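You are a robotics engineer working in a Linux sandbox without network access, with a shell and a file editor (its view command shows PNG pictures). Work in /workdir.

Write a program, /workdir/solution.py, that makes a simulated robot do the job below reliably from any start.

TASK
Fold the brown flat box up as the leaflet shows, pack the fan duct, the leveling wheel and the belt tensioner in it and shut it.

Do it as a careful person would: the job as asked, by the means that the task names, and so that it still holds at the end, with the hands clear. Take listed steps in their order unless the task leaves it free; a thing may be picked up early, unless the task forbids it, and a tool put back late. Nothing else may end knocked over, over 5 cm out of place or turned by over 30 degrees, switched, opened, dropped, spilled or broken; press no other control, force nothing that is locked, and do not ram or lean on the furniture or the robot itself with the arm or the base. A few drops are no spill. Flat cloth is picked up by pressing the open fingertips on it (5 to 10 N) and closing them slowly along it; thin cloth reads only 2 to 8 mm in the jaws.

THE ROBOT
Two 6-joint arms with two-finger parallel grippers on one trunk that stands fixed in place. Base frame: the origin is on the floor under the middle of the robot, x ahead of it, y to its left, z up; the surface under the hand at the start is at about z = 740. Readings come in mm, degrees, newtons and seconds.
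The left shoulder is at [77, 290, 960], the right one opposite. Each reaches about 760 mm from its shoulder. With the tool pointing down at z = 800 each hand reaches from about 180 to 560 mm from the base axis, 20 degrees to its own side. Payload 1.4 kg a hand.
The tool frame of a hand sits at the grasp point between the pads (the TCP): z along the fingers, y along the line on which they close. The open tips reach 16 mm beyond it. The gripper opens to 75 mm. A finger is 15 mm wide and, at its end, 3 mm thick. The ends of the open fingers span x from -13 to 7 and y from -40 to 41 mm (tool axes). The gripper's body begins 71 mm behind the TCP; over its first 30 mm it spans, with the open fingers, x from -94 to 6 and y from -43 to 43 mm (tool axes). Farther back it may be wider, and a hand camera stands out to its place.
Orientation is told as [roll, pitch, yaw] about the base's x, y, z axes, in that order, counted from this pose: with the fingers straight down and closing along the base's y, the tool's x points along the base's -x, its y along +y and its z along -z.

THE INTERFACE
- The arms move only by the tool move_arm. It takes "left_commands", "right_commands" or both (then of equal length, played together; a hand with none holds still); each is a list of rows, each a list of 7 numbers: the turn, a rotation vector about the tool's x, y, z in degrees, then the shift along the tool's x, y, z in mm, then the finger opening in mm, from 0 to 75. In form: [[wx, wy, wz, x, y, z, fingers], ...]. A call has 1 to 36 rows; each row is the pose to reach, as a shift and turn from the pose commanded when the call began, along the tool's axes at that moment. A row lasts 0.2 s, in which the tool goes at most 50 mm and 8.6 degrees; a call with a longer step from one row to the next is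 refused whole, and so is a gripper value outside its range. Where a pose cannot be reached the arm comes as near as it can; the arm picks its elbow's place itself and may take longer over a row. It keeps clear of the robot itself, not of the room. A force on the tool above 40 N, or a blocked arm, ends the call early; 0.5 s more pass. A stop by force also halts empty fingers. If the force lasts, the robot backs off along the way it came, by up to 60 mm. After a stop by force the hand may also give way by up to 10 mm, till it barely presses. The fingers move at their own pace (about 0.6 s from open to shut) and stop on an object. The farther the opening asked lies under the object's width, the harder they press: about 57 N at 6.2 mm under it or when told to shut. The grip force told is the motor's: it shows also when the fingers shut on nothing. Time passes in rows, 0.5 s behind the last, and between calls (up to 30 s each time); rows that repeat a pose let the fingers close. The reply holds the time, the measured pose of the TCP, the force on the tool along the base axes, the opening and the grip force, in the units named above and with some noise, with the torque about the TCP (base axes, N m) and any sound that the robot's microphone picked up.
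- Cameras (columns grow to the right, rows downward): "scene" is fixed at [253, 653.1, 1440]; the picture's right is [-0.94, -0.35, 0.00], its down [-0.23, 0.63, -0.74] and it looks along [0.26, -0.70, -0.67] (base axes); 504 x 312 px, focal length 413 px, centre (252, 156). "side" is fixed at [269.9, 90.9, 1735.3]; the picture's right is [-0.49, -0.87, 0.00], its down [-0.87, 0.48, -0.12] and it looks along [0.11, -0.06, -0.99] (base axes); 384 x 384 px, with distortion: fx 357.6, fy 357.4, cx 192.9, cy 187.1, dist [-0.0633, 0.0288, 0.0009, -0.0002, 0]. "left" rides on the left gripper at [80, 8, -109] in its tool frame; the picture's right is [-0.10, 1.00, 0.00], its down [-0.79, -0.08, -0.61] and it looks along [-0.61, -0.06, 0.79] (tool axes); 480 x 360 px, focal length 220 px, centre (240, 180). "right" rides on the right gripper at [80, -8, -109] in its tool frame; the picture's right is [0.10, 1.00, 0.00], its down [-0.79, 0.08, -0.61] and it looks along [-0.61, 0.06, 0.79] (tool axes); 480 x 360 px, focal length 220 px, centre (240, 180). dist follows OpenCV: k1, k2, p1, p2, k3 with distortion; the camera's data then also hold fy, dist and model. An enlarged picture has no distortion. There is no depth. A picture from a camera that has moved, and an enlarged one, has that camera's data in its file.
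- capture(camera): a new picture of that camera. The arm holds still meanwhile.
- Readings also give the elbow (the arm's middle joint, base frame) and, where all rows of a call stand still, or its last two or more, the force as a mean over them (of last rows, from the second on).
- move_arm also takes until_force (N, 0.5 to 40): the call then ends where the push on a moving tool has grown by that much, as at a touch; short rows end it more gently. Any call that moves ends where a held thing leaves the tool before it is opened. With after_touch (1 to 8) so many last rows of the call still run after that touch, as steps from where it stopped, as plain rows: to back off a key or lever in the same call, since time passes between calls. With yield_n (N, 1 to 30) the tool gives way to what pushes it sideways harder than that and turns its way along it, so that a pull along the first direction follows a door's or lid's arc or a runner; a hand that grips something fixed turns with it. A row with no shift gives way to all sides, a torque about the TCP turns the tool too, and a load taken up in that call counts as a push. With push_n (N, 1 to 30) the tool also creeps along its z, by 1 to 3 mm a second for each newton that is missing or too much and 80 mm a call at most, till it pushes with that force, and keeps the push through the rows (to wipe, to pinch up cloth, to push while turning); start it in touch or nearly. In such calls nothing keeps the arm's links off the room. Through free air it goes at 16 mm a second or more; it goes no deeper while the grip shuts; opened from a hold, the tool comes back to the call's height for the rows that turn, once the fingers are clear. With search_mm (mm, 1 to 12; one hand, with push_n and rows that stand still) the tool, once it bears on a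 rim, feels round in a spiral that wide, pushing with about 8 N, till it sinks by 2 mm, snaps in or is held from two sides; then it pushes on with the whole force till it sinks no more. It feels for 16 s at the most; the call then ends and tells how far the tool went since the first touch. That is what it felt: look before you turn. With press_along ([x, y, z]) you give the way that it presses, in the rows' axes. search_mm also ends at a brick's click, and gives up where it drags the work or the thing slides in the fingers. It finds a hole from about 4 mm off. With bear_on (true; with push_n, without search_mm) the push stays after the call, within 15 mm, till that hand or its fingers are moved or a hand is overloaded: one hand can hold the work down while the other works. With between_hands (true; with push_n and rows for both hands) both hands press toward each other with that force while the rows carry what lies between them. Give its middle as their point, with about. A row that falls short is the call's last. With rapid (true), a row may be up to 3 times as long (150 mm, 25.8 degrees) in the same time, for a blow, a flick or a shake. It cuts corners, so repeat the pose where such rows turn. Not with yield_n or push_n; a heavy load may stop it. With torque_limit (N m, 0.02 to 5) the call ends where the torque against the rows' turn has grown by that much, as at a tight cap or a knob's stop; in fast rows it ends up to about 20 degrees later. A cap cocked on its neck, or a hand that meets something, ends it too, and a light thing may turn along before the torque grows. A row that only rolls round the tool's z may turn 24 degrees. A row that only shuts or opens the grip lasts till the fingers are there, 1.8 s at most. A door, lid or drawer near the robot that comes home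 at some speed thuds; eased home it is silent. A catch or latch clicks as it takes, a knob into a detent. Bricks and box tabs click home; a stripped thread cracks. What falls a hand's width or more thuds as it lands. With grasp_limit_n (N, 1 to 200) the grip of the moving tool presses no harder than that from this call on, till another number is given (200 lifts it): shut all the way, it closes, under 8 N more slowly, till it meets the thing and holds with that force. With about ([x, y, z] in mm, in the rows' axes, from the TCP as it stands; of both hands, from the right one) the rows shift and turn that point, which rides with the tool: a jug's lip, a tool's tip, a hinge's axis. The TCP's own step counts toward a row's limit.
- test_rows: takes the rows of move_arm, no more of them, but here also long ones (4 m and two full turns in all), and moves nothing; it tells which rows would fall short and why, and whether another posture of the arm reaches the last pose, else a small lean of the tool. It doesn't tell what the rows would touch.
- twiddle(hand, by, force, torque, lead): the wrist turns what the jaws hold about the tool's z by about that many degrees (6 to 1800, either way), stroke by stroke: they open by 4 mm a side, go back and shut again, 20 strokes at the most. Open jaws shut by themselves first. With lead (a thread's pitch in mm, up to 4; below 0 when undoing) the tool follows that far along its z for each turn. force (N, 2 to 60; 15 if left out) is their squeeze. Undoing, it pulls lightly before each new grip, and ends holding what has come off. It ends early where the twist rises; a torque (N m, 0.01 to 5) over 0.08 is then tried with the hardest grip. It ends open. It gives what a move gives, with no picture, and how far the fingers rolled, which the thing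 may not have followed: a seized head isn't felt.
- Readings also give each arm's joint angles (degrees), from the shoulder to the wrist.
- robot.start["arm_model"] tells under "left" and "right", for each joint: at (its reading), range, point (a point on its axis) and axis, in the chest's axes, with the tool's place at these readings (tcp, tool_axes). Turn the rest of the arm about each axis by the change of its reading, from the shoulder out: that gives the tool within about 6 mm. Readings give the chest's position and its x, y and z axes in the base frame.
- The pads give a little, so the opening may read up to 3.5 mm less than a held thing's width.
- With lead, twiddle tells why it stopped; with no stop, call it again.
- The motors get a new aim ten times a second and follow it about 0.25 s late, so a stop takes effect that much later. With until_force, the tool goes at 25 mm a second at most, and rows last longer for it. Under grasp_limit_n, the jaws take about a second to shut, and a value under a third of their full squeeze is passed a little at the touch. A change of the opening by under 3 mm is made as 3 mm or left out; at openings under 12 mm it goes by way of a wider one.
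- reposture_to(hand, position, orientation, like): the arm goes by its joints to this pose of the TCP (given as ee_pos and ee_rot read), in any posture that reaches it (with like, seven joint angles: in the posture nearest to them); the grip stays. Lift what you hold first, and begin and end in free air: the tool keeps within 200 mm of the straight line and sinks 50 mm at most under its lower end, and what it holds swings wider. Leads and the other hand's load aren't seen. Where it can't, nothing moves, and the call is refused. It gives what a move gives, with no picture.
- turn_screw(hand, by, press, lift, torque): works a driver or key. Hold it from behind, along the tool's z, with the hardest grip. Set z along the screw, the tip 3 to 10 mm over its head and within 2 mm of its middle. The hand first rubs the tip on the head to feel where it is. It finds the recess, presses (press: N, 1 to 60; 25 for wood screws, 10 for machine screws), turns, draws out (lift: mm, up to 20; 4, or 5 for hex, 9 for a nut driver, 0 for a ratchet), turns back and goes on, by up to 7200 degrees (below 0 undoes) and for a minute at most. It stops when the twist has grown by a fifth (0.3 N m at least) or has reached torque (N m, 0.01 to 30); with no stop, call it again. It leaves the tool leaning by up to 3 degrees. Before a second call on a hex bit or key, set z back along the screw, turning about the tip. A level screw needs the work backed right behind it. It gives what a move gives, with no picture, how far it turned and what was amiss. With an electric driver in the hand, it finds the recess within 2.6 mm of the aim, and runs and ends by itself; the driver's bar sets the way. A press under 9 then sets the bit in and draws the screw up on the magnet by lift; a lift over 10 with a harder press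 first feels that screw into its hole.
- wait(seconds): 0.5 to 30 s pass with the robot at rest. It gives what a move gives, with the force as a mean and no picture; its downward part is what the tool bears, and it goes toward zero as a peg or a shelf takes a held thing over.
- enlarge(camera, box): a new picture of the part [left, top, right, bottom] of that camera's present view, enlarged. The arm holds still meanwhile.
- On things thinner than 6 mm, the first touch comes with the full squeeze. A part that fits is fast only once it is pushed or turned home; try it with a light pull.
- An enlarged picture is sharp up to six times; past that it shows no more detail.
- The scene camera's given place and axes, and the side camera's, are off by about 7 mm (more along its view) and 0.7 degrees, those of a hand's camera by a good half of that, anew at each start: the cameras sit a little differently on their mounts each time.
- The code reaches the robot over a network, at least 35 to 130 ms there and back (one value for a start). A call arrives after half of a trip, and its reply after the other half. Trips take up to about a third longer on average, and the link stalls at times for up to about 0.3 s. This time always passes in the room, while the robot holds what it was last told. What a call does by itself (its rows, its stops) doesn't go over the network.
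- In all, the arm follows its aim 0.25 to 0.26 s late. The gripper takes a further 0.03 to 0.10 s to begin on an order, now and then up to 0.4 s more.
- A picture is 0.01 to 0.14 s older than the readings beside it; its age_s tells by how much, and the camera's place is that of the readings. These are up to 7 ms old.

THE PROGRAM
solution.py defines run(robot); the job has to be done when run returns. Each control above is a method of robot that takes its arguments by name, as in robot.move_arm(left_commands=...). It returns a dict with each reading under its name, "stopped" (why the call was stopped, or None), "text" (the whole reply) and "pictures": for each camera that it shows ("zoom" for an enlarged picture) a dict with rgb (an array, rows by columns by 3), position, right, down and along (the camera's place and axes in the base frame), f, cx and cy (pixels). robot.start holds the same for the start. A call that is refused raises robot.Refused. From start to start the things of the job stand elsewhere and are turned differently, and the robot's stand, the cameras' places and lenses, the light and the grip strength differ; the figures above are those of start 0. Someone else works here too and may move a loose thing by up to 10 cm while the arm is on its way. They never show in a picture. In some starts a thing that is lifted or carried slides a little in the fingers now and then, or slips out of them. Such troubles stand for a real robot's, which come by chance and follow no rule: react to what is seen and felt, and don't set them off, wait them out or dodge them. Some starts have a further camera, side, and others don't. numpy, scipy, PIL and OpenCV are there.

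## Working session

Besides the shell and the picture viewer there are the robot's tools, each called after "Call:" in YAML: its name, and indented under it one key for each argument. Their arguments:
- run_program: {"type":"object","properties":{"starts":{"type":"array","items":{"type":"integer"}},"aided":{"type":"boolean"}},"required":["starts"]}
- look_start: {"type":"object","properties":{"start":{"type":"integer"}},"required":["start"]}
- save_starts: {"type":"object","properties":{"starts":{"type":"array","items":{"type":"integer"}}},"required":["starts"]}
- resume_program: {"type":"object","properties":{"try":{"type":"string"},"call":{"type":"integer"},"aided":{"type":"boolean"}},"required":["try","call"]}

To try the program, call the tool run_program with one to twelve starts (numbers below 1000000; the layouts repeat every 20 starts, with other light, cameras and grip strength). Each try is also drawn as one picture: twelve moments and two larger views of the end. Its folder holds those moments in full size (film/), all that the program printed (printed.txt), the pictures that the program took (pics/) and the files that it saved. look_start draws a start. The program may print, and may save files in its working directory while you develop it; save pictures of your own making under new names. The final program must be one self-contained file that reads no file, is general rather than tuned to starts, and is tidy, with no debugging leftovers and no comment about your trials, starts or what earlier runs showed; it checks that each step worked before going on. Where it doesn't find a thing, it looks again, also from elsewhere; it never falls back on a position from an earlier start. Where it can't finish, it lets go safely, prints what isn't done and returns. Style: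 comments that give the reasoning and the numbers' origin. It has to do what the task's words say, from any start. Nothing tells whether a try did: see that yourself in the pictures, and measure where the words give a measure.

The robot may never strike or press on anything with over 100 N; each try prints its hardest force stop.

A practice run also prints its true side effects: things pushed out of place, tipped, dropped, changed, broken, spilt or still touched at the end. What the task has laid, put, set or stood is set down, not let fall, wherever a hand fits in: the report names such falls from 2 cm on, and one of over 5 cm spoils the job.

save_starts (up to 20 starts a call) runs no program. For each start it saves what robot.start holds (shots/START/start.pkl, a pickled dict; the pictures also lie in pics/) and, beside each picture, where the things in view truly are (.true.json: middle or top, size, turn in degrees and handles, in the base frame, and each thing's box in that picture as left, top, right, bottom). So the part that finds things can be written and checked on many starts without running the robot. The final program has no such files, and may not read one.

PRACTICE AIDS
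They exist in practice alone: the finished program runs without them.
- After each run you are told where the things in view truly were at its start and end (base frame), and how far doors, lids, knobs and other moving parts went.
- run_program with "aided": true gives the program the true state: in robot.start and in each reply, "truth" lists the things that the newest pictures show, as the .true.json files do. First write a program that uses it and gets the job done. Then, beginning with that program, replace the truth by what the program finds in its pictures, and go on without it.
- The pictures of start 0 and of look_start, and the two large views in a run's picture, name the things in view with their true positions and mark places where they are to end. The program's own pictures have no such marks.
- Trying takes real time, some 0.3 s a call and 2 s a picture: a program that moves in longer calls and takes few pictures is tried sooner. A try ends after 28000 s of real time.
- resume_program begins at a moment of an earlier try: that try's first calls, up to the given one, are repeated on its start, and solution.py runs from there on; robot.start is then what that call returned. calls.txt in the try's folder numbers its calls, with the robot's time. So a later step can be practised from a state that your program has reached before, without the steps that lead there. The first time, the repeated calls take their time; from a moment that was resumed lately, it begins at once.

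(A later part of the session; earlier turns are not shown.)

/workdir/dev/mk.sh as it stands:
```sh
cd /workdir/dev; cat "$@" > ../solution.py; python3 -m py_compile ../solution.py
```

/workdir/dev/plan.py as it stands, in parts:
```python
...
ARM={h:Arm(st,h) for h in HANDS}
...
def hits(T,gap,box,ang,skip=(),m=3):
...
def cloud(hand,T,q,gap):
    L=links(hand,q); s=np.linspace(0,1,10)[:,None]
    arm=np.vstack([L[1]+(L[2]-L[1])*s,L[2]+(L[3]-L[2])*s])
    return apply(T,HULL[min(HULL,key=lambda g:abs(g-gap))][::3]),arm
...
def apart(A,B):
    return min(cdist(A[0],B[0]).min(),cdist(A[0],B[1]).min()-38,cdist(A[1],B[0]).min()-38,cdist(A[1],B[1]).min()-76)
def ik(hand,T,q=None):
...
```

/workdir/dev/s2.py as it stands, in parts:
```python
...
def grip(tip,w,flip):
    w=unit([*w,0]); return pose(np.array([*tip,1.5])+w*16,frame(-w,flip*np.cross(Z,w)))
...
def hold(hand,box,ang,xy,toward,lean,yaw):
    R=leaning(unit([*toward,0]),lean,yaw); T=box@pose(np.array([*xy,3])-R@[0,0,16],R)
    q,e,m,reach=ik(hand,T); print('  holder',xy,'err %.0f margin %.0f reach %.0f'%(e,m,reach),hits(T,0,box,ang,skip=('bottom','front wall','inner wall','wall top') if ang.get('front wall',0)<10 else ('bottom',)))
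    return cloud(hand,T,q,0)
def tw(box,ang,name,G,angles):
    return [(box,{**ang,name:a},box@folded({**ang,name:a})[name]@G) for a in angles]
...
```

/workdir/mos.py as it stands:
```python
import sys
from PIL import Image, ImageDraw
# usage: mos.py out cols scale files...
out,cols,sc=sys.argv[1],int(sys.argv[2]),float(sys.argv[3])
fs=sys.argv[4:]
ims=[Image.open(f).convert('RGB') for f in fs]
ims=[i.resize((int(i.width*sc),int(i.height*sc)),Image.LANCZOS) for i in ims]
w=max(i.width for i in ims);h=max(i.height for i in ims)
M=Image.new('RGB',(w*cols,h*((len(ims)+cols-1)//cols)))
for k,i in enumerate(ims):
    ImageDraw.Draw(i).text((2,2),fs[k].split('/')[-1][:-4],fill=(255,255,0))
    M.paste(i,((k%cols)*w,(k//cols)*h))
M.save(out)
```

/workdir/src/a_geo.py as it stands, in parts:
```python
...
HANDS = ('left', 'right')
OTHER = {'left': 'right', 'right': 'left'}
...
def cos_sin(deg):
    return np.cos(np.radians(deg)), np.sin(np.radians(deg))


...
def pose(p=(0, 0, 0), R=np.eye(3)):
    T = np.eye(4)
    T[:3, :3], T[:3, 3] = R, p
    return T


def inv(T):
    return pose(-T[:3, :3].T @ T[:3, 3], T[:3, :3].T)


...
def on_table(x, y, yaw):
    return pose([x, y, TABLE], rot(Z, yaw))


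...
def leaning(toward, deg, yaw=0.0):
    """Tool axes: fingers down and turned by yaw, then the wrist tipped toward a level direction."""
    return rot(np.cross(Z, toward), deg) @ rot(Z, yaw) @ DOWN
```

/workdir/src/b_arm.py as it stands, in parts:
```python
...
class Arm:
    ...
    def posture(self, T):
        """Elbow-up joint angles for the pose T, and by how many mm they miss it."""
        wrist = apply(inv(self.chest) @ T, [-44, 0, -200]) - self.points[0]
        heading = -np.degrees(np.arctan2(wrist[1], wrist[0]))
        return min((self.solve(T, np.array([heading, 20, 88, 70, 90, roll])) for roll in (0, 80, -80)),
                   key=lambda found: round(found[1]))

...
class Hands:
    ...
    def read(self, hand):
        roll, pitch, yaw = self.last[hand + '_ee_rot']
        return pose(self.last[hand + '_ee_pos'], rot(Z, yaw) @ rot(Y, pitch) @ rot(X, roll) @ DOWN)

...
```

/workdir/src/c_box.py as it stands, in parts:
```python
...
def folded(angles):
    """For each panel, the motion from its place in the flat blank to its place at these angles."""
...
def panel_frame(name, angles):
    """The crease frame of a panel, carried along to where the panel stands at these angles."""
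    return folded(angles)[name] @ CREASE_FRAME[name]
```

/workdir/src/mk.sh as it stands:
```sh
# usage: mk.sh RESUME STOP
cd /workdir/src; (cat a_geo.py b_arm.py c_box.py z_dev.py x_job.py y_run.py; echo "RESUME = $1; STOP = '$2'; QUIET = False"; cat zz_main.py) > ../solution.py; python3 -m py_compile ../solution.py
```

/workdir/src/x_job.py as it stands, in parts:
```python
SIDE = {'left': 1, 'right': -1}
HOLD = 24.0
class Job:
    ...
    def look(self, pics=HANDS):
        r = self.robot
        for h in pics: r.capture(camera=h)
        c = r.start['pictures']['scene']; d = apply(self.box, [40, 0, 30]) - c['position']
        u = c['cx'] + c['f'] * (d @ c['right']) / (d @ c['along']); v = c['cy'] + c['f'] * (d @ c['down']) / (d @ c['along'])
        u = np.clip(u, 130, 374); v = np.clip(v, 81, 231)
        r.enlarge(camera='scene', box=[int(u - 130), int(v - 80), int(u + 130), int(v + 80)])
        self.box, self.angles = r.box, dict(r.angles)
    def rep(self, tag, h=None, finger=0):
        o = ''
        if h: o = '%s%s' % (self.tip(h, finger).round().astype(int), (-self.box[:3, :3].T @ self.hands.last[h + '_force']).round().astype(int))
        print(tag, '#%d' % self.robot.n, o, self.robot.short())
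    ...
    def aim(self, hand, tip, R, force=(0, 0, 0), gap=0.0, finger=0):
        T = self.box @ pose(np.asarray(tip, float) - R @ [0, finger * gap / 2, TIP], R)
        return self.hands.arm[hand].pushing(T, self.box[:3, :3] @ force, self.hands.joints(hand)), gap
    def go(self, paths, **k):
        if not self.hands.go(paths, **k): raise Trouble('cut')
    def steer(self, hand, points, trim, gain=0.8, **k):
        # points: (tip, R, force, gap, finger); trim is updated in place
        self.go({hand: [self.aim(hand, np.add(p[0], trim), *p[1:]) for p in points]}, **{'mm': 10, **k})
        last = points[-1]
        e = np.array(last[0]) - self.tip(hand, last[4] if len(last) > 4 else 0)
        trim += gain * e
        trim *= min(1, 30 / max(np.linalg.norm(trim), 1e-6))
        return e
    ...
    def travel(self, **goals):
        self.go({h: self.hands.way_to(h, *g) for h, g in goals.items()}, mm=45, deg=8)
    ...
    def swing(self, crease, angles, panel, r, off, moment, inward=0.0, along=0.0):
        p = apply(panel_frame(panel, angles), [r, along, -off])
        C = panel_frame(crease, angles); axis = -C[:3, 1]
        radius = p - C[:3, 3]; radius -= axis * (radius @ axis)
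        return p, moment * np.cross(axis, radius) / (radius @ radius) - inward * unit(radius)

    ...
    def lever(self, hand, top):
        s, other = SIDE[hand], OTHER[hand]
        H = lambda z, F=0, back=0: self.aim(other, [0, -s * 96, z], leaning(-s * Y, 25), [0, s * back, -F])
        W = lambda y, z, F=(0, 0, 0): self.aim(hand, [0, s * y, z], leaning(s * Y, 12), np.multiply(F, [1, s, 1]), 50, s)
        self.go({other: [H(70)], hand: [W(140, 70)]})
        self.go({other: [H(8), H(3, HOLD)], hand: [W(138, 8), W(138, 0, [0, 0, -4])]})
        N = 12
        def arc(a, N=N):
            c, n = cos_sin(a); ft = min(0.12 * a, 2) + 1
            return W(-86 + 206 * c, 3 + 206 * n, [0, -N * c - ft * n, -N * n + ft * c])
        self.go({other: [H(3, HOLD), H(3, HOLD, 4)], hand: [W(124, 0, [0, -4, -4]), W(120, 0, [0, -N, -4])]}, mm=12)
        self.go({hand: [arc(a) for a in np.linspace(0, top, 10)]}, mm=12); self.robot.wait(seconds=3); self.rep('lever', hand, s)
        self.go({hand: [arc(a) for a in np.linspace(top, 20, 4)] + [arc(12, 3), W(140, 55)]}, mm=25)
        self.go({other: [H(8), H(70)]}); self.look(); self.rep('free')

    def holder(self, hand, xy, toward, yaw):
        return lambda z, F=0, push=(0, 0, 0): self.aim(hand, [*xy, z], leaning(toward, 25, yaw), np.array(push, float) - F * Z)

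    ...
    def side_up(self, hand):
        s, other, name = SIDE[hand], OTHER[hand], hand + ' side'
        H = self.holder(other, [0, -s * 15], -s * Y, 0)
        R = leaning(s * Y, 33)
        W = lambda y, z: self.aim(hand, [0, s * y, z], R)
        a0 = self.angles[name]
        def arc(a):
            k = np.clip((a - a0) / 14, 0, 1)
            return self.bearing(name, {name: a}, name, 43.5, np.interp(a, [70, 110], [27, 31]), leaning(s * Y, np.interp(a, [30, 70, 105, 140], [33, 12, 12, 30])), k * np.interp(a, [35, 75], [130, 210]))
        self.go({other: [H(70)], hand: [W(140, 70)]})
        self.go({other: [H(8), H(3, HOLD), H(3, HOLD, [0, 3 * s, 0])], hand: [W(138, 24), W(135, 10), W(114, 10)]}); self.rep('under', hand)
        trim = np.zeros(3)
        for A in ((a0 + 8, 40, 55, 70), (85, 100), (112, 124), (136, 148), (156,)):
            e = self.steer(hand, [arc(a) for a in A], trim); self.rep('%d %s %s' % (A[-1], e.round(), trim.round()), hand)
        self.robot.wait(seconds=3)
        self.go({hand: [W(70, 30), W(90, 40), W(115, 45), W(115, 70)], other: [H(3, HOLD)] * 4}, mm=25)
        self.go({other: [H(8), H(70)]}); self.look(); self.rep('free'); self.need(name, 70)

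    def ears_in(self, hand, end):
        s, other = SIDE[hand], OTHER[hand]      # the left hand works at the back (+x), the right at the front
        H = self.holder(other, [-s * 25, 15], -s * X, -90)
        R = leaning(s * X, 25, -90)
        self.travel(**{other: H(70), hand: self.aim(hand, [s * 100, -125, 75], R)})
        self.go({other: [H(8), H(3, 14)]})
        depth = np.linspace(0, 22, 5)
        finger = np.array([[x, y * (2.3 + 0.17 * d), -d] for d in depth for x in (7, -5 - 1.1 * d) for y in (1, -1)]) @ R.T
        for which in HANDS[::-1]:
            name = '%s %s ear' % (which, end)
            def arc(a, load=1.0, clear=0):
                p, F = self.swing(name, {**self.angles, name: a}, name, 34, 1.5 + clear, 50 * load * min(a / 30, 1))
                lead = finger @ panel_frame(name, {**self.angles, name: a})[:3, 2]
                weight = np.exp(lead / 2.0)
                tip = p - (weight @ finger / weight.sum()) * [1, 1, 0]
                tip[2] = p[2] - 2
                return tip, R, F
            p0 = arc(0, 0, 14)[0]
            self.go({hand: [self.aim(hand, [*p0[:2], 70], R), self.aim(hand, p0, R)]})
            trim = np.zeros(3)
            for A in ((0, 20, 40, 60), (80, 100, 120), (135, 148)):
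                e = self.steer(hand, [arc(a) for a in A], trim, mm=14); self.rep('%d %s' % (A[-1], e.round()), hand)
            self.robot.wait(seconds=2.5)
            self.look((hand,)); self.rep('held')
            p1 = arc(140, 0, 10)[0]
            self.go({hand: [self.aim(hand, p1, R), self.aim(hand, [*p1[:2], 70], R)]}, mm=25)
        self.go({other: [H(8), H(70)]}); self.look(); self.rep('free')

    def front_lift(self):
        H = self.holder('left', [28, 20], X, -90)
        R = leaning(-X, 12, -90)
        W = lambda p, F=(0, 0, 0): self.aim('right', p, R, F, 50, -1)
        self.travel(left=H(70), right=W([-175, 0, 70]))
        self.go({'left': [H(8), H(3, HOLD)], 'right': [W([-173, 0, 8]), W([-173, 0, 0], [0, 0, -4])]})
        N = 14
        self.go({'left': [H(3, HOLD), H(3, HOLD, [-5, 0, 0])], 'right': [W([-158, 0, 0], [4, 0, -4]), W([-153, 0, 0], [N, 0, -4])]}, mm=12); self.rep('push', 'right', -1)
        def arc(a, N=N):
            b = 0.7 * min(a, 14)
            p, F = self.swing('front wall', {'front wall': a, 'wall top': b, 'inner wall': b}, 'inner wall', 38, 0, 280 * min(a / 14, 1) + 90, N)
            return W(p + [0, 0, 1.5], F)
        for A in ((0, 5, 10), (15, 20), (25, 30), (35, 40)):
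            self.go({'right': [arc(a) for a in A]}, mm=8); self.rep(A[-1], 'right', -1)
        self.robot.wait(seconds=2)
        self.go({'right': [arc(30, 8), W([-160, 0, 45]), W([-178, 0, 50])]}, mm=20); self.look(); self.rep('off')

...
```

```bash
cd /workdir; head -24 runs/023_start0/printed.txt; python3 - <<'E'
import pickle,numpy as np
L=pickle.load(open('/workdir/runs/023_start0/log.pkl','rb'))
for e in L:
    r=e['reply']
    if 'left_force' in r and (max(np.linalg.norm(r['left_force']),np.linalg.norm(r['right_force']))>20) and e['n'] in (7,8,9,17,18,19,27,28,39,40,103): print(e['n'],r['left_force'],r['right_force'])
e=L[-1]; print(np.round(e['kw']['left_commands'],1)); print(e['reply']['left_ee_pos'],e['reply']['left_force'],L[-2]['reply']['left_ee_pos'])
E
python3 mos.py v/a.png 3 0.85 $(ls runs/023_start0/pics/*_{left,right}.png | sort | tail -6)
```

```text
== leverR call 4 t 5.6
lever #9 [ -1 -59 149][ 7 14 -4] box 344 152 2 t43 LS 43 RS 10 BW 13 LW 6
free #14  box 345 128 3 t0 LS 16
== leverL call 14 t 23.4
lever #19 [ -1  25 152][ 6 -4  2] box 346 102 3 t47 LS 43 RS 47 FW 3 BW 15 RW 7
free #24  box 345 128 3 t0 LS 25 RS 18
== sideL call 24 t 41.2
under #26 [  0 121   8][-2 -5  2] box 345 128 3 t0 LS 25 RS 18
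70 [-3. -8. -2.] [-2. -6. -2.] #27 [  3 107  26][ 0 -7  0] box 345 128 3 t0 LS 51 RS 18
100 [-2. 13. -2.] [-4.  4. -3.] #28 [ 2 67 33][ 1 -4 -2] box 345 128 3 t0 LS 110 RS 18
124 [-1.  5.  0.] [-5.  8. -3.] #29 [ 1 63 29][-2 -2 -3] box 345 128 3 t0 LS 122 RS 18
148 [ 0. -1. -1.] [-4.  7. -3.] #30 [ 0 59 22][-2 -1 -7] box 345 128 3 t0 LS 135 RS 18
156 [ 0. -3. -2.] [-4.  4. -5.] #31 [ 0 58 20][  3  -2 -11] box 345 128 3 t0 LS 138 RS 18 LFE -5 LBE -5
free #37  box 345 128 3 t0 LS 79 RS 18
== sideR call 37 t 58.7
under #39 [  -1 -119    9][ 3  4 -2] box 345 128 3 t0 LS 79 RS 18
70 [ 2.  8. -5.] [ 1.  6. -4.] #40 [  -2 -107   29][-3  4  0] box 345 128 3 t0 LS 79 RS 50
100 [  1. -18.  -4.] [ 2. -8. -7.] #41 [ -1 -63  36][ 2  6 -2] box 345 128 3 t0 LS 79 RS 120
124 [  0. -11.  -1.] [  2. -17.  -8.] #42 [  0 -56  31][-1  1 -2] box 345 128 3 t0 LS 79 RS 135
148 [-1.  0. -6.] [  2. -16. -13.] #43 [  1 -58  28][ 1  1 -9] box 345 128 3 t0 LS 79 RS 137 RFE -6 RBE -6
156 [-0.  1. -8.] [  2. -15. -20.] #44 [  0 -56  26][  2   2 -12] box 345 128 3 t0 LS 79 RS 141 RFE -13 RBE -12
free #50  box 345 128 3 t0 LS 79 RS 82
== turn call 50 t 77.3
grip #52 [ 0 85 26][1 1 0] box 348 129 5 t0 LS 78 RS 82
7 [0.1, 4.7, 19.9] [-2.3, -13.2, 3.5]
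8 [1.3, 4.9, 21.3] [-6.0, -14.6, 3.6]
9 [0.0, 4.4, 20.5] [-0.2, -9.8, 4.7]
17 [1.8, 9.6, 1.5] [2.3, -3.4, 24.5]
18 [-6.7, 3.8, -2.0] [0.0, -4.5, 25.5]
19 [-1.2, 2.9, -0.9] [0.5, -4.6, 25.4]
27 [-0.1, 7.2, 0.3] [0.6, -3.3, 26.8]
28 [-0.9, 4.1, 1.7] [0.3, -3.4, 26.0]
39 [-0.6, 3.7, 23.1] [-2.5, -3.9, 1.7]
40 [-1.2, 2.5, 22.8] [2.9, -3.8, -0.4]
[[ 0.  -0.   0.  -0.   8.7 18.7  0. ]
 [ 0.  -0.   0.  -0.  17.5 37.4  0. ]
 [ 0.  -0.   0.  -0.  26.2 56.1  0. ]
 [-4.2  1.1  0.8  7.4 46.5 70.7  0. ]
 [-8.5  2.1  1.5 14.7 66.7 85.2  0. ]]
[329.9, 195.6, 758.6] [0.6, -0.4, 1.0] [330.6, 193.9, 823.7]
```

View /workdir/v/a.png

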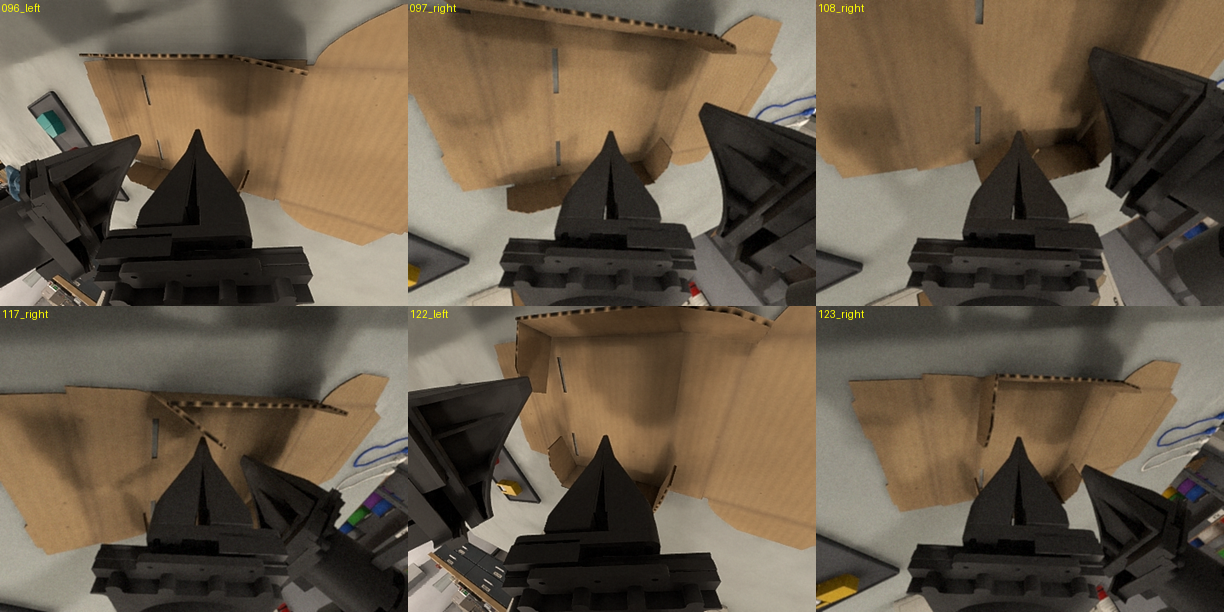

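```bash
cd /workdir/src; python3 - <<'E'
s=open('x_job.py').read()
a=s.index("    def ears_in"); b=s.index("    def front_lift")
s=s[:a]+'''    def land(self, H, F):
        return [H(14), H(8), H(4, F / 4), H(3, F / 2), H(3, F * 0.8), H(3, F)]

    def ears_in(self, hand, end):
        s, other = SIDE[hand], OTHER[hand]      # the left hand works at the back (+x), the right at the front
        H = self.holder(other, [-48, 15], -X, -90, 32) if s > 0 else self.holder(other, [25, 25], X, -90)
        depth = np.linspace(0, 26, 5)
        shape = np.array([[x, y * (2.3 + 0.17 * d), -d] for d in depth for x in (7, -5 - 1.1 * d) for y in (1, -1)])
        for which in HANDS[::-1]:
            name = '%s %s ear' % (which, end)
            def arc(a, load=1.0, clear=0):
                angles = {**self.angles, name: a}
                inward = panel_frame(name, angles)[:3, 2]
                toward = (s * X * (10 if s > 0 else 22) - 12 * inward) * [1, 1, 0]
                R = leaning(toward, np.linalg.norm(toward), 0 if s > 0 else SIDE[which] * min(a, 75))
                p, F = self.swing(name, angles, name, 34, 1.5 + clear, 55 * load * min(a / 30, 1))
                finger = shape @ R.T
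                weight = np.exp(finger @ inward / 2.0)
                tip = p - (weight @ finger / weight.sum()) * [1, 1, 0]
                tip[2] = p[2] - 5
                return tip, R, F
            p0, R, _ = arc(0, 0, 12)
            if which == 'right':
                self.travel(**{other: H(70), hand: self.aim(hand, [*p0[:2], 75], R)})
                self.go({other: self.land(H, 14)})
            else: self.travel(**{hand: self.aim(hand, [*p0[:2], 75], R)})
            self.go({hand: [self.aim(hand, p0, R)]})
            trim = np.zeros(3)
            for A in ((0, 20, 40, 60), (80, 100, 120), (137, 152)):
                e = self.steer(hand, [arc(a) for a in A], trim, 0.6, mm=14); self.rep('%d %s' % (A[-1], e.round()), hand)
            self.robot.wait(seconds=2.5)
            self.look((hand,)); self.rep('held')
            p1, R, _ = arc(140, 0, 10)
            self.go({hand: [self.aim(hand, p1, R), self.aim(hand, [*p1[:2], 75], R)]}, mm=25)
        self.go({other: [H(8), H(70)]}); self.look(); self.rep('free')

'''+s[b:]
s=s.replace('''    def holder(self, hand, xy, toward, yaw):
        return lambda z, F=0, push=(0, 0, 0): self.aim(hand, [*xy, z], leaning(toward, 25, yaw)''','''    def holder(self, hand, xy, toward, yaw, lean=25):
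        return lambda z, F=0, push=(0, 0, 0): self.aim(hand, [*xy, z], leaning(toward, lean, yaw)''')
s=s.replace("k * np.interp(a, [35, 75], [130, 210]))","k * np.interp(a, [35, 60, 75, 90], [150, 250, 250, 175]))").replace("[30, 70, 105, 140], [33, 12, 12, 30]","[45, 80, 105, 140], [33, 14, 12, 30]").replace("np.interp(a, [70, 110], [27, 31])","np.interp(a, [100, 135], [27, 31])")
s=s.replace('''        for A in ((a0 + 8, 40, 55, 70), (85, 100), (112, 124), (136, 148), (156,)):
            e = self.steer(hand, [arc(a) for a in A], trim)''','''        for A in ((a0 + 8, 40, 55, 65, 75), (90, 105, 118), (133, 148), (156,)):
            e = self.steer(hand, [arc(a) for a in A], trim, np.array([0, 0.4 * (A[-1] > 80), 0.8]))''')
s=s.replace("self.go({other: [H(8), H(3, HOLD), H(3, HOLD, [0, 3 * s, 0])], hand: [W(138, 24), W(135, 10), W(114, 10)]})","self.go({other: self.land(H, HOLD) + [H(3, HOLD, [0, 3 * s, 0])], hand: [W(138, 24)] * 4 + [W(135, 10), W(125, 10), W(114, 10)]})")
s=s.replace("self.go({other: [H(8), H(3, HOLD)], hand: [W(138, 8), W(138, 0, [0, 0, -4])]})","self.go({other: self.land(H, HOLD), hand: [W(138, 14), W(138, 7), W(138, 0, [0, 0, -4])]})")
s=s.replace("self.go({'left': [H(8), H(3, HOLD)], 'right': [W([-173, 0, 8]), W([-173, 0, 0], [0, 0, -4])]})","self.go({'left': self.land(H, HOLD), 'right': [W([-173, 0, 14]), W([-173, 0, 7]), W([-173, 0, 0], [0, 0, -4])]})")
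s=s.replace("[28, 20], X","[25, 25], X")
open('x_job.py','w').write(s)
E
sh mk.sh "('023_start0','sideL')" fover
```

```text
(no output)
```

Call:
resume_program:
  try: "023_start0"
  call: 24
  aided: true

```text
start 0: the program ran to its end; ended at 190 s after 108 calls; force stops 0; side effects: none; picture: runs/024_start0/film.png
truly, at the start (base frame, mm): brown flat box middle [347.0, 92.0, 741.0], turned -83.0 degrees; fan duct middle [334.0, -163.0, 753.0], turned -74.0 degrees; brown flat box inside top [349.0, 92.0, 743.0], turned -83.0 degrees; leveling wheel middle [412.0, -148.0, 753.0], turned -80.0 degrees; belt tensioner middle [491.0, -134.0, 753.0], turned -88.0 degrees; spares tray middle [412.0, -148.0, 744.0], turned -80.0 degrees; brown flat box left side middle [335.0, 195.0, 741.0], turned to 0.0 degrees (shut 90.0, open 0.0); brown flat box front wall middle [260.0, 82.0, 741.0], turned to -0.0 degrees (shut 90.0, open 0.0); brown flat box left front ear middle [245.0, 184.0, 741.0], turned to -0.0 degrees (shut 90.0, open 0.0); brown flat box wall top middle [235.0, 79.0, 741.0], turned to -0.0 degrees (shut 90.0, open 0.0); brown flat box inner wall middle [211.0, 76.0, 741.0], turned to 0.0 degrees (shut 90.0, open 0.0); brown flat box left back ear middle [422.0, 205.0, 741.0], turned to 0.0 degrees (shut 90.0, open 0.0); brown flat box back wall middle [435.0, 103.0, 741.0], turned to -0.0 degrees (shut 90.0, open 0.0); brown flat box right side middle [360.0, -10.0, 741.0], turned to 0.0 degrees (shut 90.0, open 0.0); brown flat box right front ear middle [270.0, -21.0, 741.0], turned to -0.0 degrees (shut 90.0, open 0.0); brown flat box right back ear middle [447.0, 1.0, 741.0], turned to 0.0 degrees (shut 90.0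, open 0.0)
truly, at the end (base frame, mm): brown flat box middle [345.0, 168.0, 741.0], turned -8.0 degrees; fan duct middle [334.0, -163.0, 753.0], turned -74.0 degrees; brown flat box inside top [346.0, 170.0, 743.0], turned -8.0 degrees; leveling wheel middle [412.0, -148.0, 753.0], turned -80.0 degrees; belt tensioner middle [491.0, -134.0, 753.0], turned -88.0 degrees; brown flat box wall top middle [336.0, 105.0, 785.0], turned to 76.0 degrees (shut 90.0, open 0.0); brown flat box inner wall middle [337.0, 109.0, 765.0], turned to 102.8 degrees (shut 90.0, open 0.0); brown flat box front wall middle [336.0, 102.0, 763.0], turned to 89.5 degrees (shut 90.0, open 0.0); brown flat box left back ear middle [298.0, 242.0, 764.0], turned to 82.2 degrees (shut 90.0, open 0.0); brown flat box right front ear middle [391.0, 97.0, 764.0], turned to 89.5 degrees (shut 90.0, open 0.0); brown flat box left front ear middle [282.0, 113.0, 764.0], turned to 89.5 degrees (shut 90.0, open 0.0); brown flat box left side middle [264.0, 180.0, 763.0], turned to 88.3 degrees (shut 90.0, open 0.0); brown flat box back wall middle [358.0, 255.0, 742.0], turned to 0.0 degrees (shut 90.0, open 0.0); brown flat box right back ear middle [412.0, 224.0, 764.0], turned to 86.4 degrees (shut 90.0, open 0.0); brown flat box right side middle [427.0, 156.0, 763.0], turned to 88.3 degrees (shut 90.0, open 0.0); brown flat box lid middle [370.0, 337.0, 742.0], turned to -0.0 degrees (shut 90.0, open 0.0)
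truly, parts that move: brown flat box left side turns from 90 (shut) to 0 (open) degrees: 0 at the start, -0.1 to 136.8 on the way, 88.3 at the end; brown flat box front wall turns from 90 (shut) to 0 (open) degrees: -0 at the start, -0 to 93.5 on the way, 89.5 at the end; brown flat box left front ear turns from 90 (shut) to 0 (open) degrees: -0 at the start, -4.9 to 140.5 on the way, 89.5 at the end; brown flat box wall top turns from 90 (shut) to 0 (open) degrees: -0 at the start, -0 to 97.6 on the way, 76 at the end; brown flat box inner wall turns from 90 (shut) to 0 (open) degrees: 0 at the start, 0 to 107.6 on the way, 102.8 at the end; brown flat box left back ear turns from 90 (shut) to 0 (open) degrees: 0 at the start, -4.9 to 145.7 on the way, 82.2 at the end; brown flat box back wall turns from 90 (shut) to 0 (open) degrees: -0 at the start, -0 to 14.8 on the way, 0 at the end; brown flat box right side turns from 90 (shut) to 0 (open) degrees: 0 at the start, -0.1 to 144.6 on the way, 88.3 at the end
 t0 LS 73 RS 74 LFE 128 RFE 83 LBE 82 RBE 86
152 [ 2. -2.  2.] #93 [-32  52  21][ 2  0 -1] box 346 169 81 t0 LS 70 RS 74 LFE 140 RFE 83 LBE 82 RBE 86
held #96  box 346 169 81 t0 LS 70 RS 74 LFE 140 RFE 83 LBE 82 RBE 86
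free #101  box 346 169 81 t0 LS 70 RS 74 LFE 79 RFE 83 LBE 82 RBE 86
== flift call 101 t 144.9
push #104 [-151    1    4][ 9  3 -3] box 346 169 81 t0 LS 70 RS 74 LFE 79 RFE 83 LBE 82 RBE 86
10 #105 [-143    0   35][12  1  0] box 346 169 81 t0 LS 70 RS 74 FW 6 WT 15 IW 14 LFE 79 RFE 83 LBE 82 RBE 86
20 #106 [-78  -6  64][ 2 -1  2] box 346 169 81 t0 LS 70 RS 74 WT 17 IW 3 LFE 79 RFE 83 LBE 82 RBE 86
30 #107 [-65  -8  74][ 8 -4  0] box 346 169 81 t0 LS 70 RS 74 WT 17 IW 3 LFE 79 RFE 83 LBE 82 RBE 86
40 #108 [-68  -5  71][ 7 -6 -1] box 346 169 81 t0 LS 70 RS 74 WT 17 IW 3 LFE 79 RFE 83 LBE 82 RBE 86
off #113  box 346 169 81 t0 LS 70 RS 74 WT 17 IW 3 LFE 79 RFE 83 LBE 82 RBE 86
== fover call 113 t 165.3
under #114 [-151    0    9][ 2 -2 -3] box 346 169 82 t0 LS 70 RS 74 WT 18 IW 4 LFE 79 RFE 83 LBE 82 RBE 86
30 [-0. -0. -0.] #115 [-134    0   39][2 1 1] box 346 169 82 t0 LS 70 RS 74 FW 10 WT 34 IW 12 LFE 79 RFE 83 LBE 82 RBE 86
60 [-5. -0. -6.] #116 [-96   0  75][ 6 -3  1] box 346 169 82 t0 LS 70 RS 74 FW 45 WT 37 IW 13 LFE 79 RFE 83 LBE 82 RBE 86
88 [-5. -0. -4.] #117 [-60   0  81][ 5 -2 -1] box 346 169 82 t0 LS 70 RS 74 FW 73 WT 37 IW 13 LFE 83 RFE 84 LBE 82 RBE 86
40 [-14.   1.  -1.] g9 #118 [-34  -1  75][ 3 -1 -3] box 346 169 82 t0 LS 72 RS 75 FW 94 WT 36 IW 13 LFE 105 RFE 103 LBE 82 RBE 86
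70 [-5.  4. -3.] g45 #119 [-32  -4  65][-4  1 -5] box 346 169 82 t0 LS 77 RS 78 FW 92 WT 48 IW 18 LFE 105 RFE 104 LBE 82 RBE 86
100 [4. 3. 6.] g58 #120 [-38  -3  41][-3  0 -6] box 346 168 82 t0 LS 90 RS 90 FW 82 WT 90 IW 23 LFE 90 RFE 90 LBE 82 RBE 86
120 [ 3.  0. -4.] g37 #121 [-38   0  40][ 0 -1 -7] box 346 168 82 t0 LS 90 RS 90 FW 82 WT 88 IW 28 LFE 89 RFE 89 LBE 82 RBE 86
135 [-2. -0. 10.] g31 #122 [-37   0  20][ 3 -2 -3] box 346 168 82 t0 LS 90 RS 90 FW 88 WT 98 IW 46 LFE 90 RFE 90 LBE 82 RBE 86
150 [0. 0. 6.] g23 #123 [-44   0  17][ 5 -3 -2] box 346 168 82 t0 LS 90 RS 90 FW 88 WT 98 IW 59 LFE 90 RFE 90 LBE 82 RBE 86
165 [0. 0. 1.] g16 #124 [-51   0  18][ 2 -1  0] box 346 168 82 t0 LS 88 RS 88 FW 88 WT 79 IW 88 LFE 90 RFE 90 LBE 82 RBE 86
180 [-0.  0. -2.] g8 #125 [-57   0  19][ 3 -2  0] box 346 168 82 t0 LS 88 RS 88 FW 90 WT 73 IW 108 LFE 90 RFE 90 LBE 82 RBE 86
free #132  box 345 168 82 t0 LS 88 RS 88 FW 90 WT 76 IW 103 LFE 90 RFE 90 LBE 82 RBE 86
```

```bash
cd /workdir; head -42 runs/024_start0/printed.txt | cut -c1-130; python3 - <<'E'
import pickle,numpy as np
L=pickle.load(open('/workdir/runs/024_start0/log.pkl','rb'))
base=set(L[0]['reply'])
for e in L:
    r=e['reply']
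    if e['call'] in('move_arm','wait'):
        ex=set(r)-base
        if ex: print(e['n'],{k:r[k] for k in ex if k!='truth'}) if e['call']=='move_arm' and any('mean' not in k for k in ex) else None
print([e['reply']['text'] for e in L if e['n']==125][0][-700:])
E
python3 mos.py v/a.png 3 0.85 $(ls runs/024_start0/pics/*_{left,right,zoom}.png | sort | tail -6)
```

```text
== sideL call 24 t 41.2
under #26 [  1 121   8][-3 -4  1] box 345 128 3 t0 LS 25 RS 18
75 [-2.  9. -5.] [ 0.  0. -4.] #27 [ 2 85 31][-2 -4 -2] box 345 128 3 t0 LS 83 RS 18
118 [-1.  4.  3.] [ 0.  1. -2.] #28 [ 1 68 26][-5 -3 -1] box 345 128 3 t0 LS 116 RS 18
148 [-1. -3.  2.] [ 0.  0. -0.] #29 [ 1 60 20][ 3 -4 -5] box 345 128 3 t0 LS 135 RS 18
156 [-0. -5. -1.] [ 0. -2. -1.] #30 [ 0 60 19][ -1  -4 -10] box 345 128 3 t0 LS 136 RS 18 LFE -3 LBE -3
free #36  box 345 128 3 t0 LS 78 RS 18
== sideR call 36 t 58.2
under #38 [   0 -120   10][ 4  4 -2] box 345 128 3 t0 LS 78 RS 18
75 [ -0. -17. -15.] [  0.   0. -12.] #39 [  0 -78  41][ 4  5 -1] box 345 128 3 t0 LS 78 RS 95
118 [ -1. -16.  -1.] [  0.  -6. -13.] #40 [  1 -56  30][-2  2 -6] box 345 128 3 t0 LS 78 RS 136
148 [-1. -2. -5.] [  0.  -7. -17.] #41 [  1 -55  27][  1   3 -10] box 345 128 3 t0 LS 78 RS 141 RFE -13 RBE -13
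156 [-1. -1. -7.] [  0.  -7. -22.] #42 [  1 -54  25][  2   3 -13] box 345 128 3 t0 LS 78 RS 144 RFE -20 RBE -19
free #48  box 345 128 3 t0 LS 78 RS 84 RFE -9 RBE -9
== turn call 48 t 75.9
grip #50 [ 0 86 26][ 1 -1 -1] box 348 129 5 t0 LS 77 RS 84 RBE -9
carried #51 [-6 77 31][-5  1 -8] box 346 169 81 t0 LS 78 RS 83 RBE -9
free #55  box 346 168 81 t0 LS 78 RS 83
== earsB call 55 t 86.0
60 [3. 1. 3.] #59 [ 83 -58  19][-4  7  2] box 346 168 81 t0 LS 78 RS 91 RFE -9 RBE 57
120 [-1.  0. -1.] #60 [ 54 -53  23][-2  3  0] box 346 169 81 t0 LS 78 RS 78 RFE -9 RBE 118
152 [-1.  3. -2.] #61 [ 40 -68  23][-1 -2  1] box 346 169 81 t0 LS 78 RS 74 RFE -9 RBE 153
held #64  box 346 169 81 t0 LS 78 RS 74 RFE -9 RBE 153
60 [ 1. -4. -0.] #68 [85 63 24][ 1 -3 -1] box 346 169 81 t0 LS 91 RS 73 RFE -9 LBE 61
120 [ 2. -1. -1.] #69 [51 56 26][ 0 -4 -1] box 346 169 81 t0 LS 74 RS 73 RFE -9 LBE 118 RBE 86
152 [-0. -4.  1.] #70 [39 71 21][-2  0  0] box 346 169 81 t0 LS 70 RS 73 RFE -9 LBE 146 RBE 86
held #73  box 346 169 81 t0 LS 70 RS 73 RFE -9 LBE 146 RBE 86
free #78  box 346 169 81 t0 LS 70 RS 73 RFE -9 LBE 82 RBE 86
== earsF call 78 t 112.6
60 [-0. -6.  4.] #82 [-81 -54  23][-4  5  2] box 346 169 81 t0 LS 70 RS 82 RFE 59 LBE 82 RBE 86
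120 [-2.  6. -1.] #83 [-45 -45  27][-3  3  1] box 346 169 81 t0 LS 70 RS 79 RFE 122 LBE 82 RBE 86
152 [-1.  9. -6.] #84 [-29 -56  29][ 6 -7 -2] box 346 169 81 t0 LS 70 RS 75 RFE 146 LBE 82 RBE 86
held #87  box 346 169 81 t0 LS 70 RS 75 RFE 146 LBE 82 RBE 86
60 [0. 2. 0.] #91 [-82  60  27][-1  0  2] box 346 169 81 t0 LS 76 RS 74 LFE 66 RFE 83 LBE 82 RBE 86
120 [-6. -5. -5.] #92 [-41  48  33][ 4 -2 -2] box 346 169 81 t0 LS 73 RS 74 LFE 128 RFE 83 LBE 82 RBE 86
152 [ 2. -2.  2.] #93 [-32  52  21][ 2  0 -1] box 346 169 81 t0 LS 70 RS 74 LFE 140 RFE 83 LBE 82 RBE 86
held #96  box 346 169 81 t0 LS 70 RS 74 LFE 140 RFE 83 LBE 82 RBE 86
free #101  box 346 169 81 t0 LS 70 RS 74 LFE 79 RFE 83 LBE 82 RBE 86
== flift call 101 t 144.9
push #104 [-151    1    4][ 9  3 -3] box 346 169 81 t0 LS 70 RS 74 LFE 79 RFE 83 LBE 82 RBE 86
10 #105 [-143    0   35][12  1  0] box 346 169 81 t0 LS 70 RS 74 FW 6 WT 15 IW 14 LFE 79 RFE 83 LBE 82 RBE 86
20 #106 [-78  -6  64][ 2 -1  2] box 346 169 81 t0 LS 70 RS 74 WT 17 IW 3 LFE 79 RFE 83 LBE 82 RBE 86
7, 207.6, 752.4]
left_ee_rot: [-24.4, -0.2, -9.5]
left_force: [1.7, 3.1, 20.6]
left_ft_torque: [-0.08, 0.0, 0.02]
left_finger_gap: 0.0
left_grip_force: 43.8
left_joint angles: [5.7, 34.4, 0.0, 121.6, 25.5, 65.7, -4.1]
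left_elbow: [228.2, 283.0, 1178.1]
right_ee_pos: [336.4, 107.5, 774.4]
right_ee_rot: [2.4, 1.0, -10.6]
right_force: [-2.3, -2.6, 0.0]
right_ft_torque: [-0.28, 0.19, -0.19]
right_finger_gap: 8.7
right_grip_force: 55.1
right_joint angles: [50.7, 65.0, 0.0, 51.9, 61.4, 88.0, 61.3]
right_elbow: [224.0, -99.0, 1070.9]
right joints allow a turn about the tool's z of: [50.0, -40.0]
chest position: [0.0, 0.1, 960.0]
chest axes: [[1.0, 0.0, 0.0002], [0.0, 1.0, 0.0], [-0.0002, 0.0, 1.0]]
```

View /workdir/v/a.png

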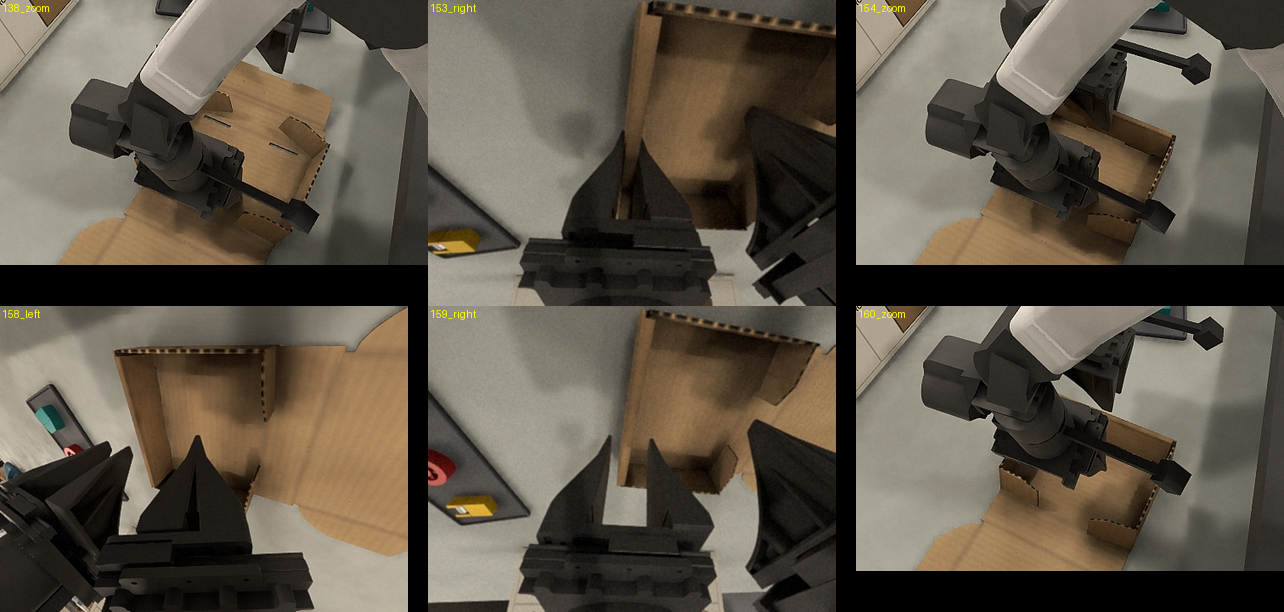

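```bash
cd /workdir; python3 - <<'E'
import pickle,numpy as np,re
L=pickle.load(open('/workdir/runs/024_start0/log.pkl','rb'))
keys={}
for e in L:
    for k in e['reply']: keys.setdefault(k,[]).append(e['n'])
    t=e['reply']['text']
    for m in re.findall(r'.*(?:click|sound|hear|thud|snap).*',t): print(e['n'],m)
for k,v in keys.items(): print(k,len(v),v[:6])
for e in L:
    if e['n'] in(124,125,126,127,128): print(e['n'],e['call'],e['reply'].get('right_finger_gap'),[ (t['name'][15:],t.get('now'),t['centre']) for t in e['reply'].get('truth',[]) if 'wall' in t['name'] and 'back' not in t['name']])
E
cat runs/024_start0/calls.txt | tail -22
```

```text
stopped 108 [25, 26, 27, 28, 29, 30]
text 108 [25, 26, 27, 28, 29, 30]
time_s 77 [25, 26, 27, 28, 29, 30]
left_ee_pos 77 [25, 26, 27, 28, 29, 30]
left_ee_rot 77 [25, 26, 27, 28, 29, 30]
left_force 77 [25, 26, 27, 28, 29, 30]
left_ft_torque 77 [25, 26, 27, 28, 29, 30]
left_finger_gap 77 [25, 26, 27, 28, 29, 30]
left_grip_force 77 [25, 26, 27, 28, 29, 30]
left_joint angles 77 [25, 26, 27, 28, 29, 30]
left_elbow 77 [25, 26, 27, 28, 29, 30]
right_ee_pos 77 [25, 26, 27, 28, 29, 30]
right_ee_rot 77 [25, 26, 27, 28, 29, 30]
right_force 77 [25, 26, 27, 28, 29, 30]
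right_ft_torque 77 [25, 26, 27, 28, 29, 30]
right_finger_gap 77 [25, 26, 27, 28, 29, 30]
right_grip_force 77 [25, 26, 27, 28, 29, 30]
right_joint angles 77 [25, 26, 27, 28, 29, 30]
right_elbow 77 [25, 26, 27, 28, 29, 30]
left joints allow a turn about the tool's z of 36 [25, 26, 27, 28, 29, 30]
right joints allow a turn about the tool's z of 48 [25, 26, 32, 33, 37, 38]
chest position 77 [25, 26, 27, 28, 29, 30]
chest axes 77 [25, 26, 27, 28, 29, 30]
truth 108 [25, 26, 27, 28, 29, 30]
pictures 108 [25, 26, 27, 28, 29, 30]
left_mean force 8 [31, 43, 50, 62, 71, 85]
right_mean force 8 [31, 43, 50, 62, 71, 85]
taken 19 [34, 35, 46, 47, 53, 54]
1.94 times; it has an f, cx and cy of its own 12 [36, 48, 55, 64, 73, 78]
124 move_arm 16.2 [('inner wall', 88.2, [338.0, 113.0, 765.0]), ('front wall', 88.5, [336.0, 102.0, 763.0]), ('wall top', 79.0, [336.0, 105.0, 785.0])]
125 move_arm 8.7 [('inner wall', 107.6, [337.0, 109.0, 765.0]), ('front wall', 89.8, [336.0, 102.0, 763.0]), ('wall top', 72.7, [337.0, 105.0, 786.0])]
126 capture None [('inner wall', 107.6, [337.0, 109.0, 765.0]), ('front wall', 89.8, [336.0, 102.0, 763.0]), ('wall top', 72.7, [337.0, 105.0, 786.0])]
127 enlarge None [('inner wall', 107.5, [337.0, 109.0, 765.0]), ('front wall', 89.8, [336.0, 102.0, 763.0]), ('wall top', 72.7, [337.0, 105.0, 786.0])]
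128 move_arm 29.7 [('wall top', 75.7, [337.0, 105.0, 785.0]), ('inner wall', 103.1, [337.0, 109.0, 765.0]), ('front wall', 89.5, [336.0, 102.0, 763.0])]
111 165.3 s capture
112 165.4 s capture
113 165.5 s enlarge
114 167.5 s move_arm
115 169.5 s move_arm
116 171.3 s move_arm
117 172.7 s move_arm
118 174.7 s move_arm
119 177.1 s move_arm
120 178.9 s move_arm
121 180.3 s move_arm
122 181.9 s move_arm
123 183.0 s move_arm
124 184.7 s move_arm
125 185.9 s move_arm
126 186.0 s capture
127 186.1 s enlarge
128 187.9 s move_arm
129 189.5 s move_arm
130 189.5 s capture
131 189.6 s capture
132 189.7 s enlarge
```

```bash
cat > /workdir/dev/s3.py <<'E'
exec(open('/workdir/dev/s2.py').read().split("if __name__")[0])
import sys
BASE={'left side':89,'right side':89,'front wall':90,'wall top':90,'inner wall':90,'left front ear':90,'right front ear':90,'left back ear':88,'right back ear':88}
def check(tag,hand,seq,gap=3,holder=None,skip=(),show=True):
    q=None; out=''; mm=99; rr=0; r0=999; dd=999; H=set()
    for box,ang,T in seq:
        q1,e,m,reach=ik(hand,T,q)
        if q is None: q1,e=ARM[hand].posture(T); q1,e,m,reach=ik(hand,T,q1)
        q=q1 if e<1 else None
        h=hits(T,gap,box,ang,skip=skip,m=1); H|=set(h)
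        out+='x' if e>1 else 'c' if h else '#'; mm=min(mm,m); rr=max(rr,reach); r0=min(r0,reach)
        if holder is not None: dd=min(dd,apart(cloud(hand,T,q1,gap),holder))
    if show or set(out)=={'#'}: print('  %-26s %s margin %.0f reach %.0f-%.0f apart %.0f %s'%(tag,out,mm,r0,rr,dd,H or ''))
    return out
if sys.argv[1]=='tilt':
  for th in (60,80,100):
    for psi in (0,20,40):
        box=on_table(335,160,th); R=leaning(Y,psi,-90); G=pose(np.array([-63,0,24])-R@[0,0,16],R); seq=[]
        for a in range(0,101,10):
            B=box@inv(folded({'back wall':a})['back wall']); seq.append((B,{**BASE,'back wall':a},B@G))
        check('tilt %d psi %d'%(th,psi),'left',seq,10,skip=('front wall','wall top','inner wall','left front ear','right front ear'))
if sys.argv[1]=='wing':
  for th in (120,135,150,165):
    box=on_table(365,150,th); print(th); Hd=hold('right',box,{**BASE,'back wall':55},(-15,25),(-.5,1),28,-90)
    for s,side in ((1,'left'),(-1,'right')):
      for bw in (55,70,85):
       for psi in (30,45,60,75):
        c,n=cos_sin(psi); name=side+' lid wing'
        check('%s bw %d psi %d'%(side,bw,psi),'left',tw(box,{**BASE,'back wall':bw,'lid':5},name,grip((205,s*102),(n,s*c),-s),range(0,151,15)),holder=Hd,skip=(name,),show=False)
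E
cd /workdir; python3 dev/s3.py tilt; python3 dev/s3.py wing
```

```text
  tilt 60 psi 0              ######xxxxx margin 0 reach 341-516 apart 999 
  tilt 60 psi 20             ########xxx margin 0 reach 253-516 apart 999 
  tilt 60 psi 40             c########xx margin 0 reach 164-516 apart 999 {'slab'}
  tilt 80 psi 0              ########xxx margin 0 reach 331-516 apart 999 
  tilt 80 psi 20             #########xx margin 0 reach 242-516 apart 999 
  tilt 80 psi 40             c########xx margin 0 reach 150-207 apart 999 {'slab'}
  tilt 100 psi 0             #########xx margin 0 reach 274-477 apart 999 
  tilt 100 psi 20            #########xx margin 0 reach 171-385 apart 999 
  tilt 100 psi 40            ####ccxxxxx margin 0 reach 85-286 apart 999 {'slab', 'base'}
120
  holder (-15, 25) err 0 margin 68 reach 411 ['table']
  left bw 70 psi 45          ########### margin 2 reach 182-404 apart -35 
  left bw 70 psi 60          ########### margin 16 reach 170-365 apart -14 
  left bw 85 psi 60          ########### margin 0 reach 242-428 apart -33 
  right bw 55 psi 60         ########### margin 2 reach 186-453 apart 51 
135
  holder (-15, 25) err 0 margin 66 reach 423 ['table']
  left bw 55 psi 30          ########### margin 8 reach 267-373 apart -33 
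  left bw 70 psi 45          ########### margin 3 reach 265-407 apart -45 
  left bw 70 psi 60          ########### margin 17 reach 238-367 apart -23 
  right bw 55 psi 60         ########### margin 17 reach 190-391 apart 51 
  right bw 70 psi 60         ########### margin 5 reach 273-440 apart 9 
150
  holder (-15, 25) err 0 margin 62 reach 442 ['table']
  left bw 55 psi 30          ########### margin 4 reach 316-396 apart -62 
  left bw 55 psi 45          ########### margin 18 reach 273-356 apart -6 
  left bw 55 psi 60          ########### margin 32 reach 230-309 apart 32 
  left bw 70 psi 45          ########### margin 0 reach 341-428 apart -63 
  left bw 70 psi 60          ########### margin 15 reach 308-387 apart -31 
  right bw 55 psi 45         ########### margin 13 reach 252-380 apart 25 
  right bw 55 psi 60         ########### margin 28 reach 213-333 apart 51 
  right bw 70 psi 60         ########### margin 13 reach 295-402 apart 9 
165
  holder (-15, 25) err 0 margin 51 reach 468 ['table']
  left bw 55 psi 45          ########### margin 7 reach 231-406 apart -55 
  left bw 55 psi 60          ########### margin 23 reach 200-360 apart 7 
  left bw 70 psi 60          ########### margin 9 reach 284-420 apart -41 
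  right bw 55 psi 30         ########### margin 8 reach 311-379 apart -30 
  right bw 55 psi 45         ########### margin 21 reach 266-339 apart 25 
  right bw 55 psi 60         ########### margin 32 reach 220-293 apart 51 
  right bw 70 psi 45         ########### margin 2 reach 305-416 apart -27 
  right bw 70 psi 60         ########### margin 17 reach 274-375 apart 9 
```

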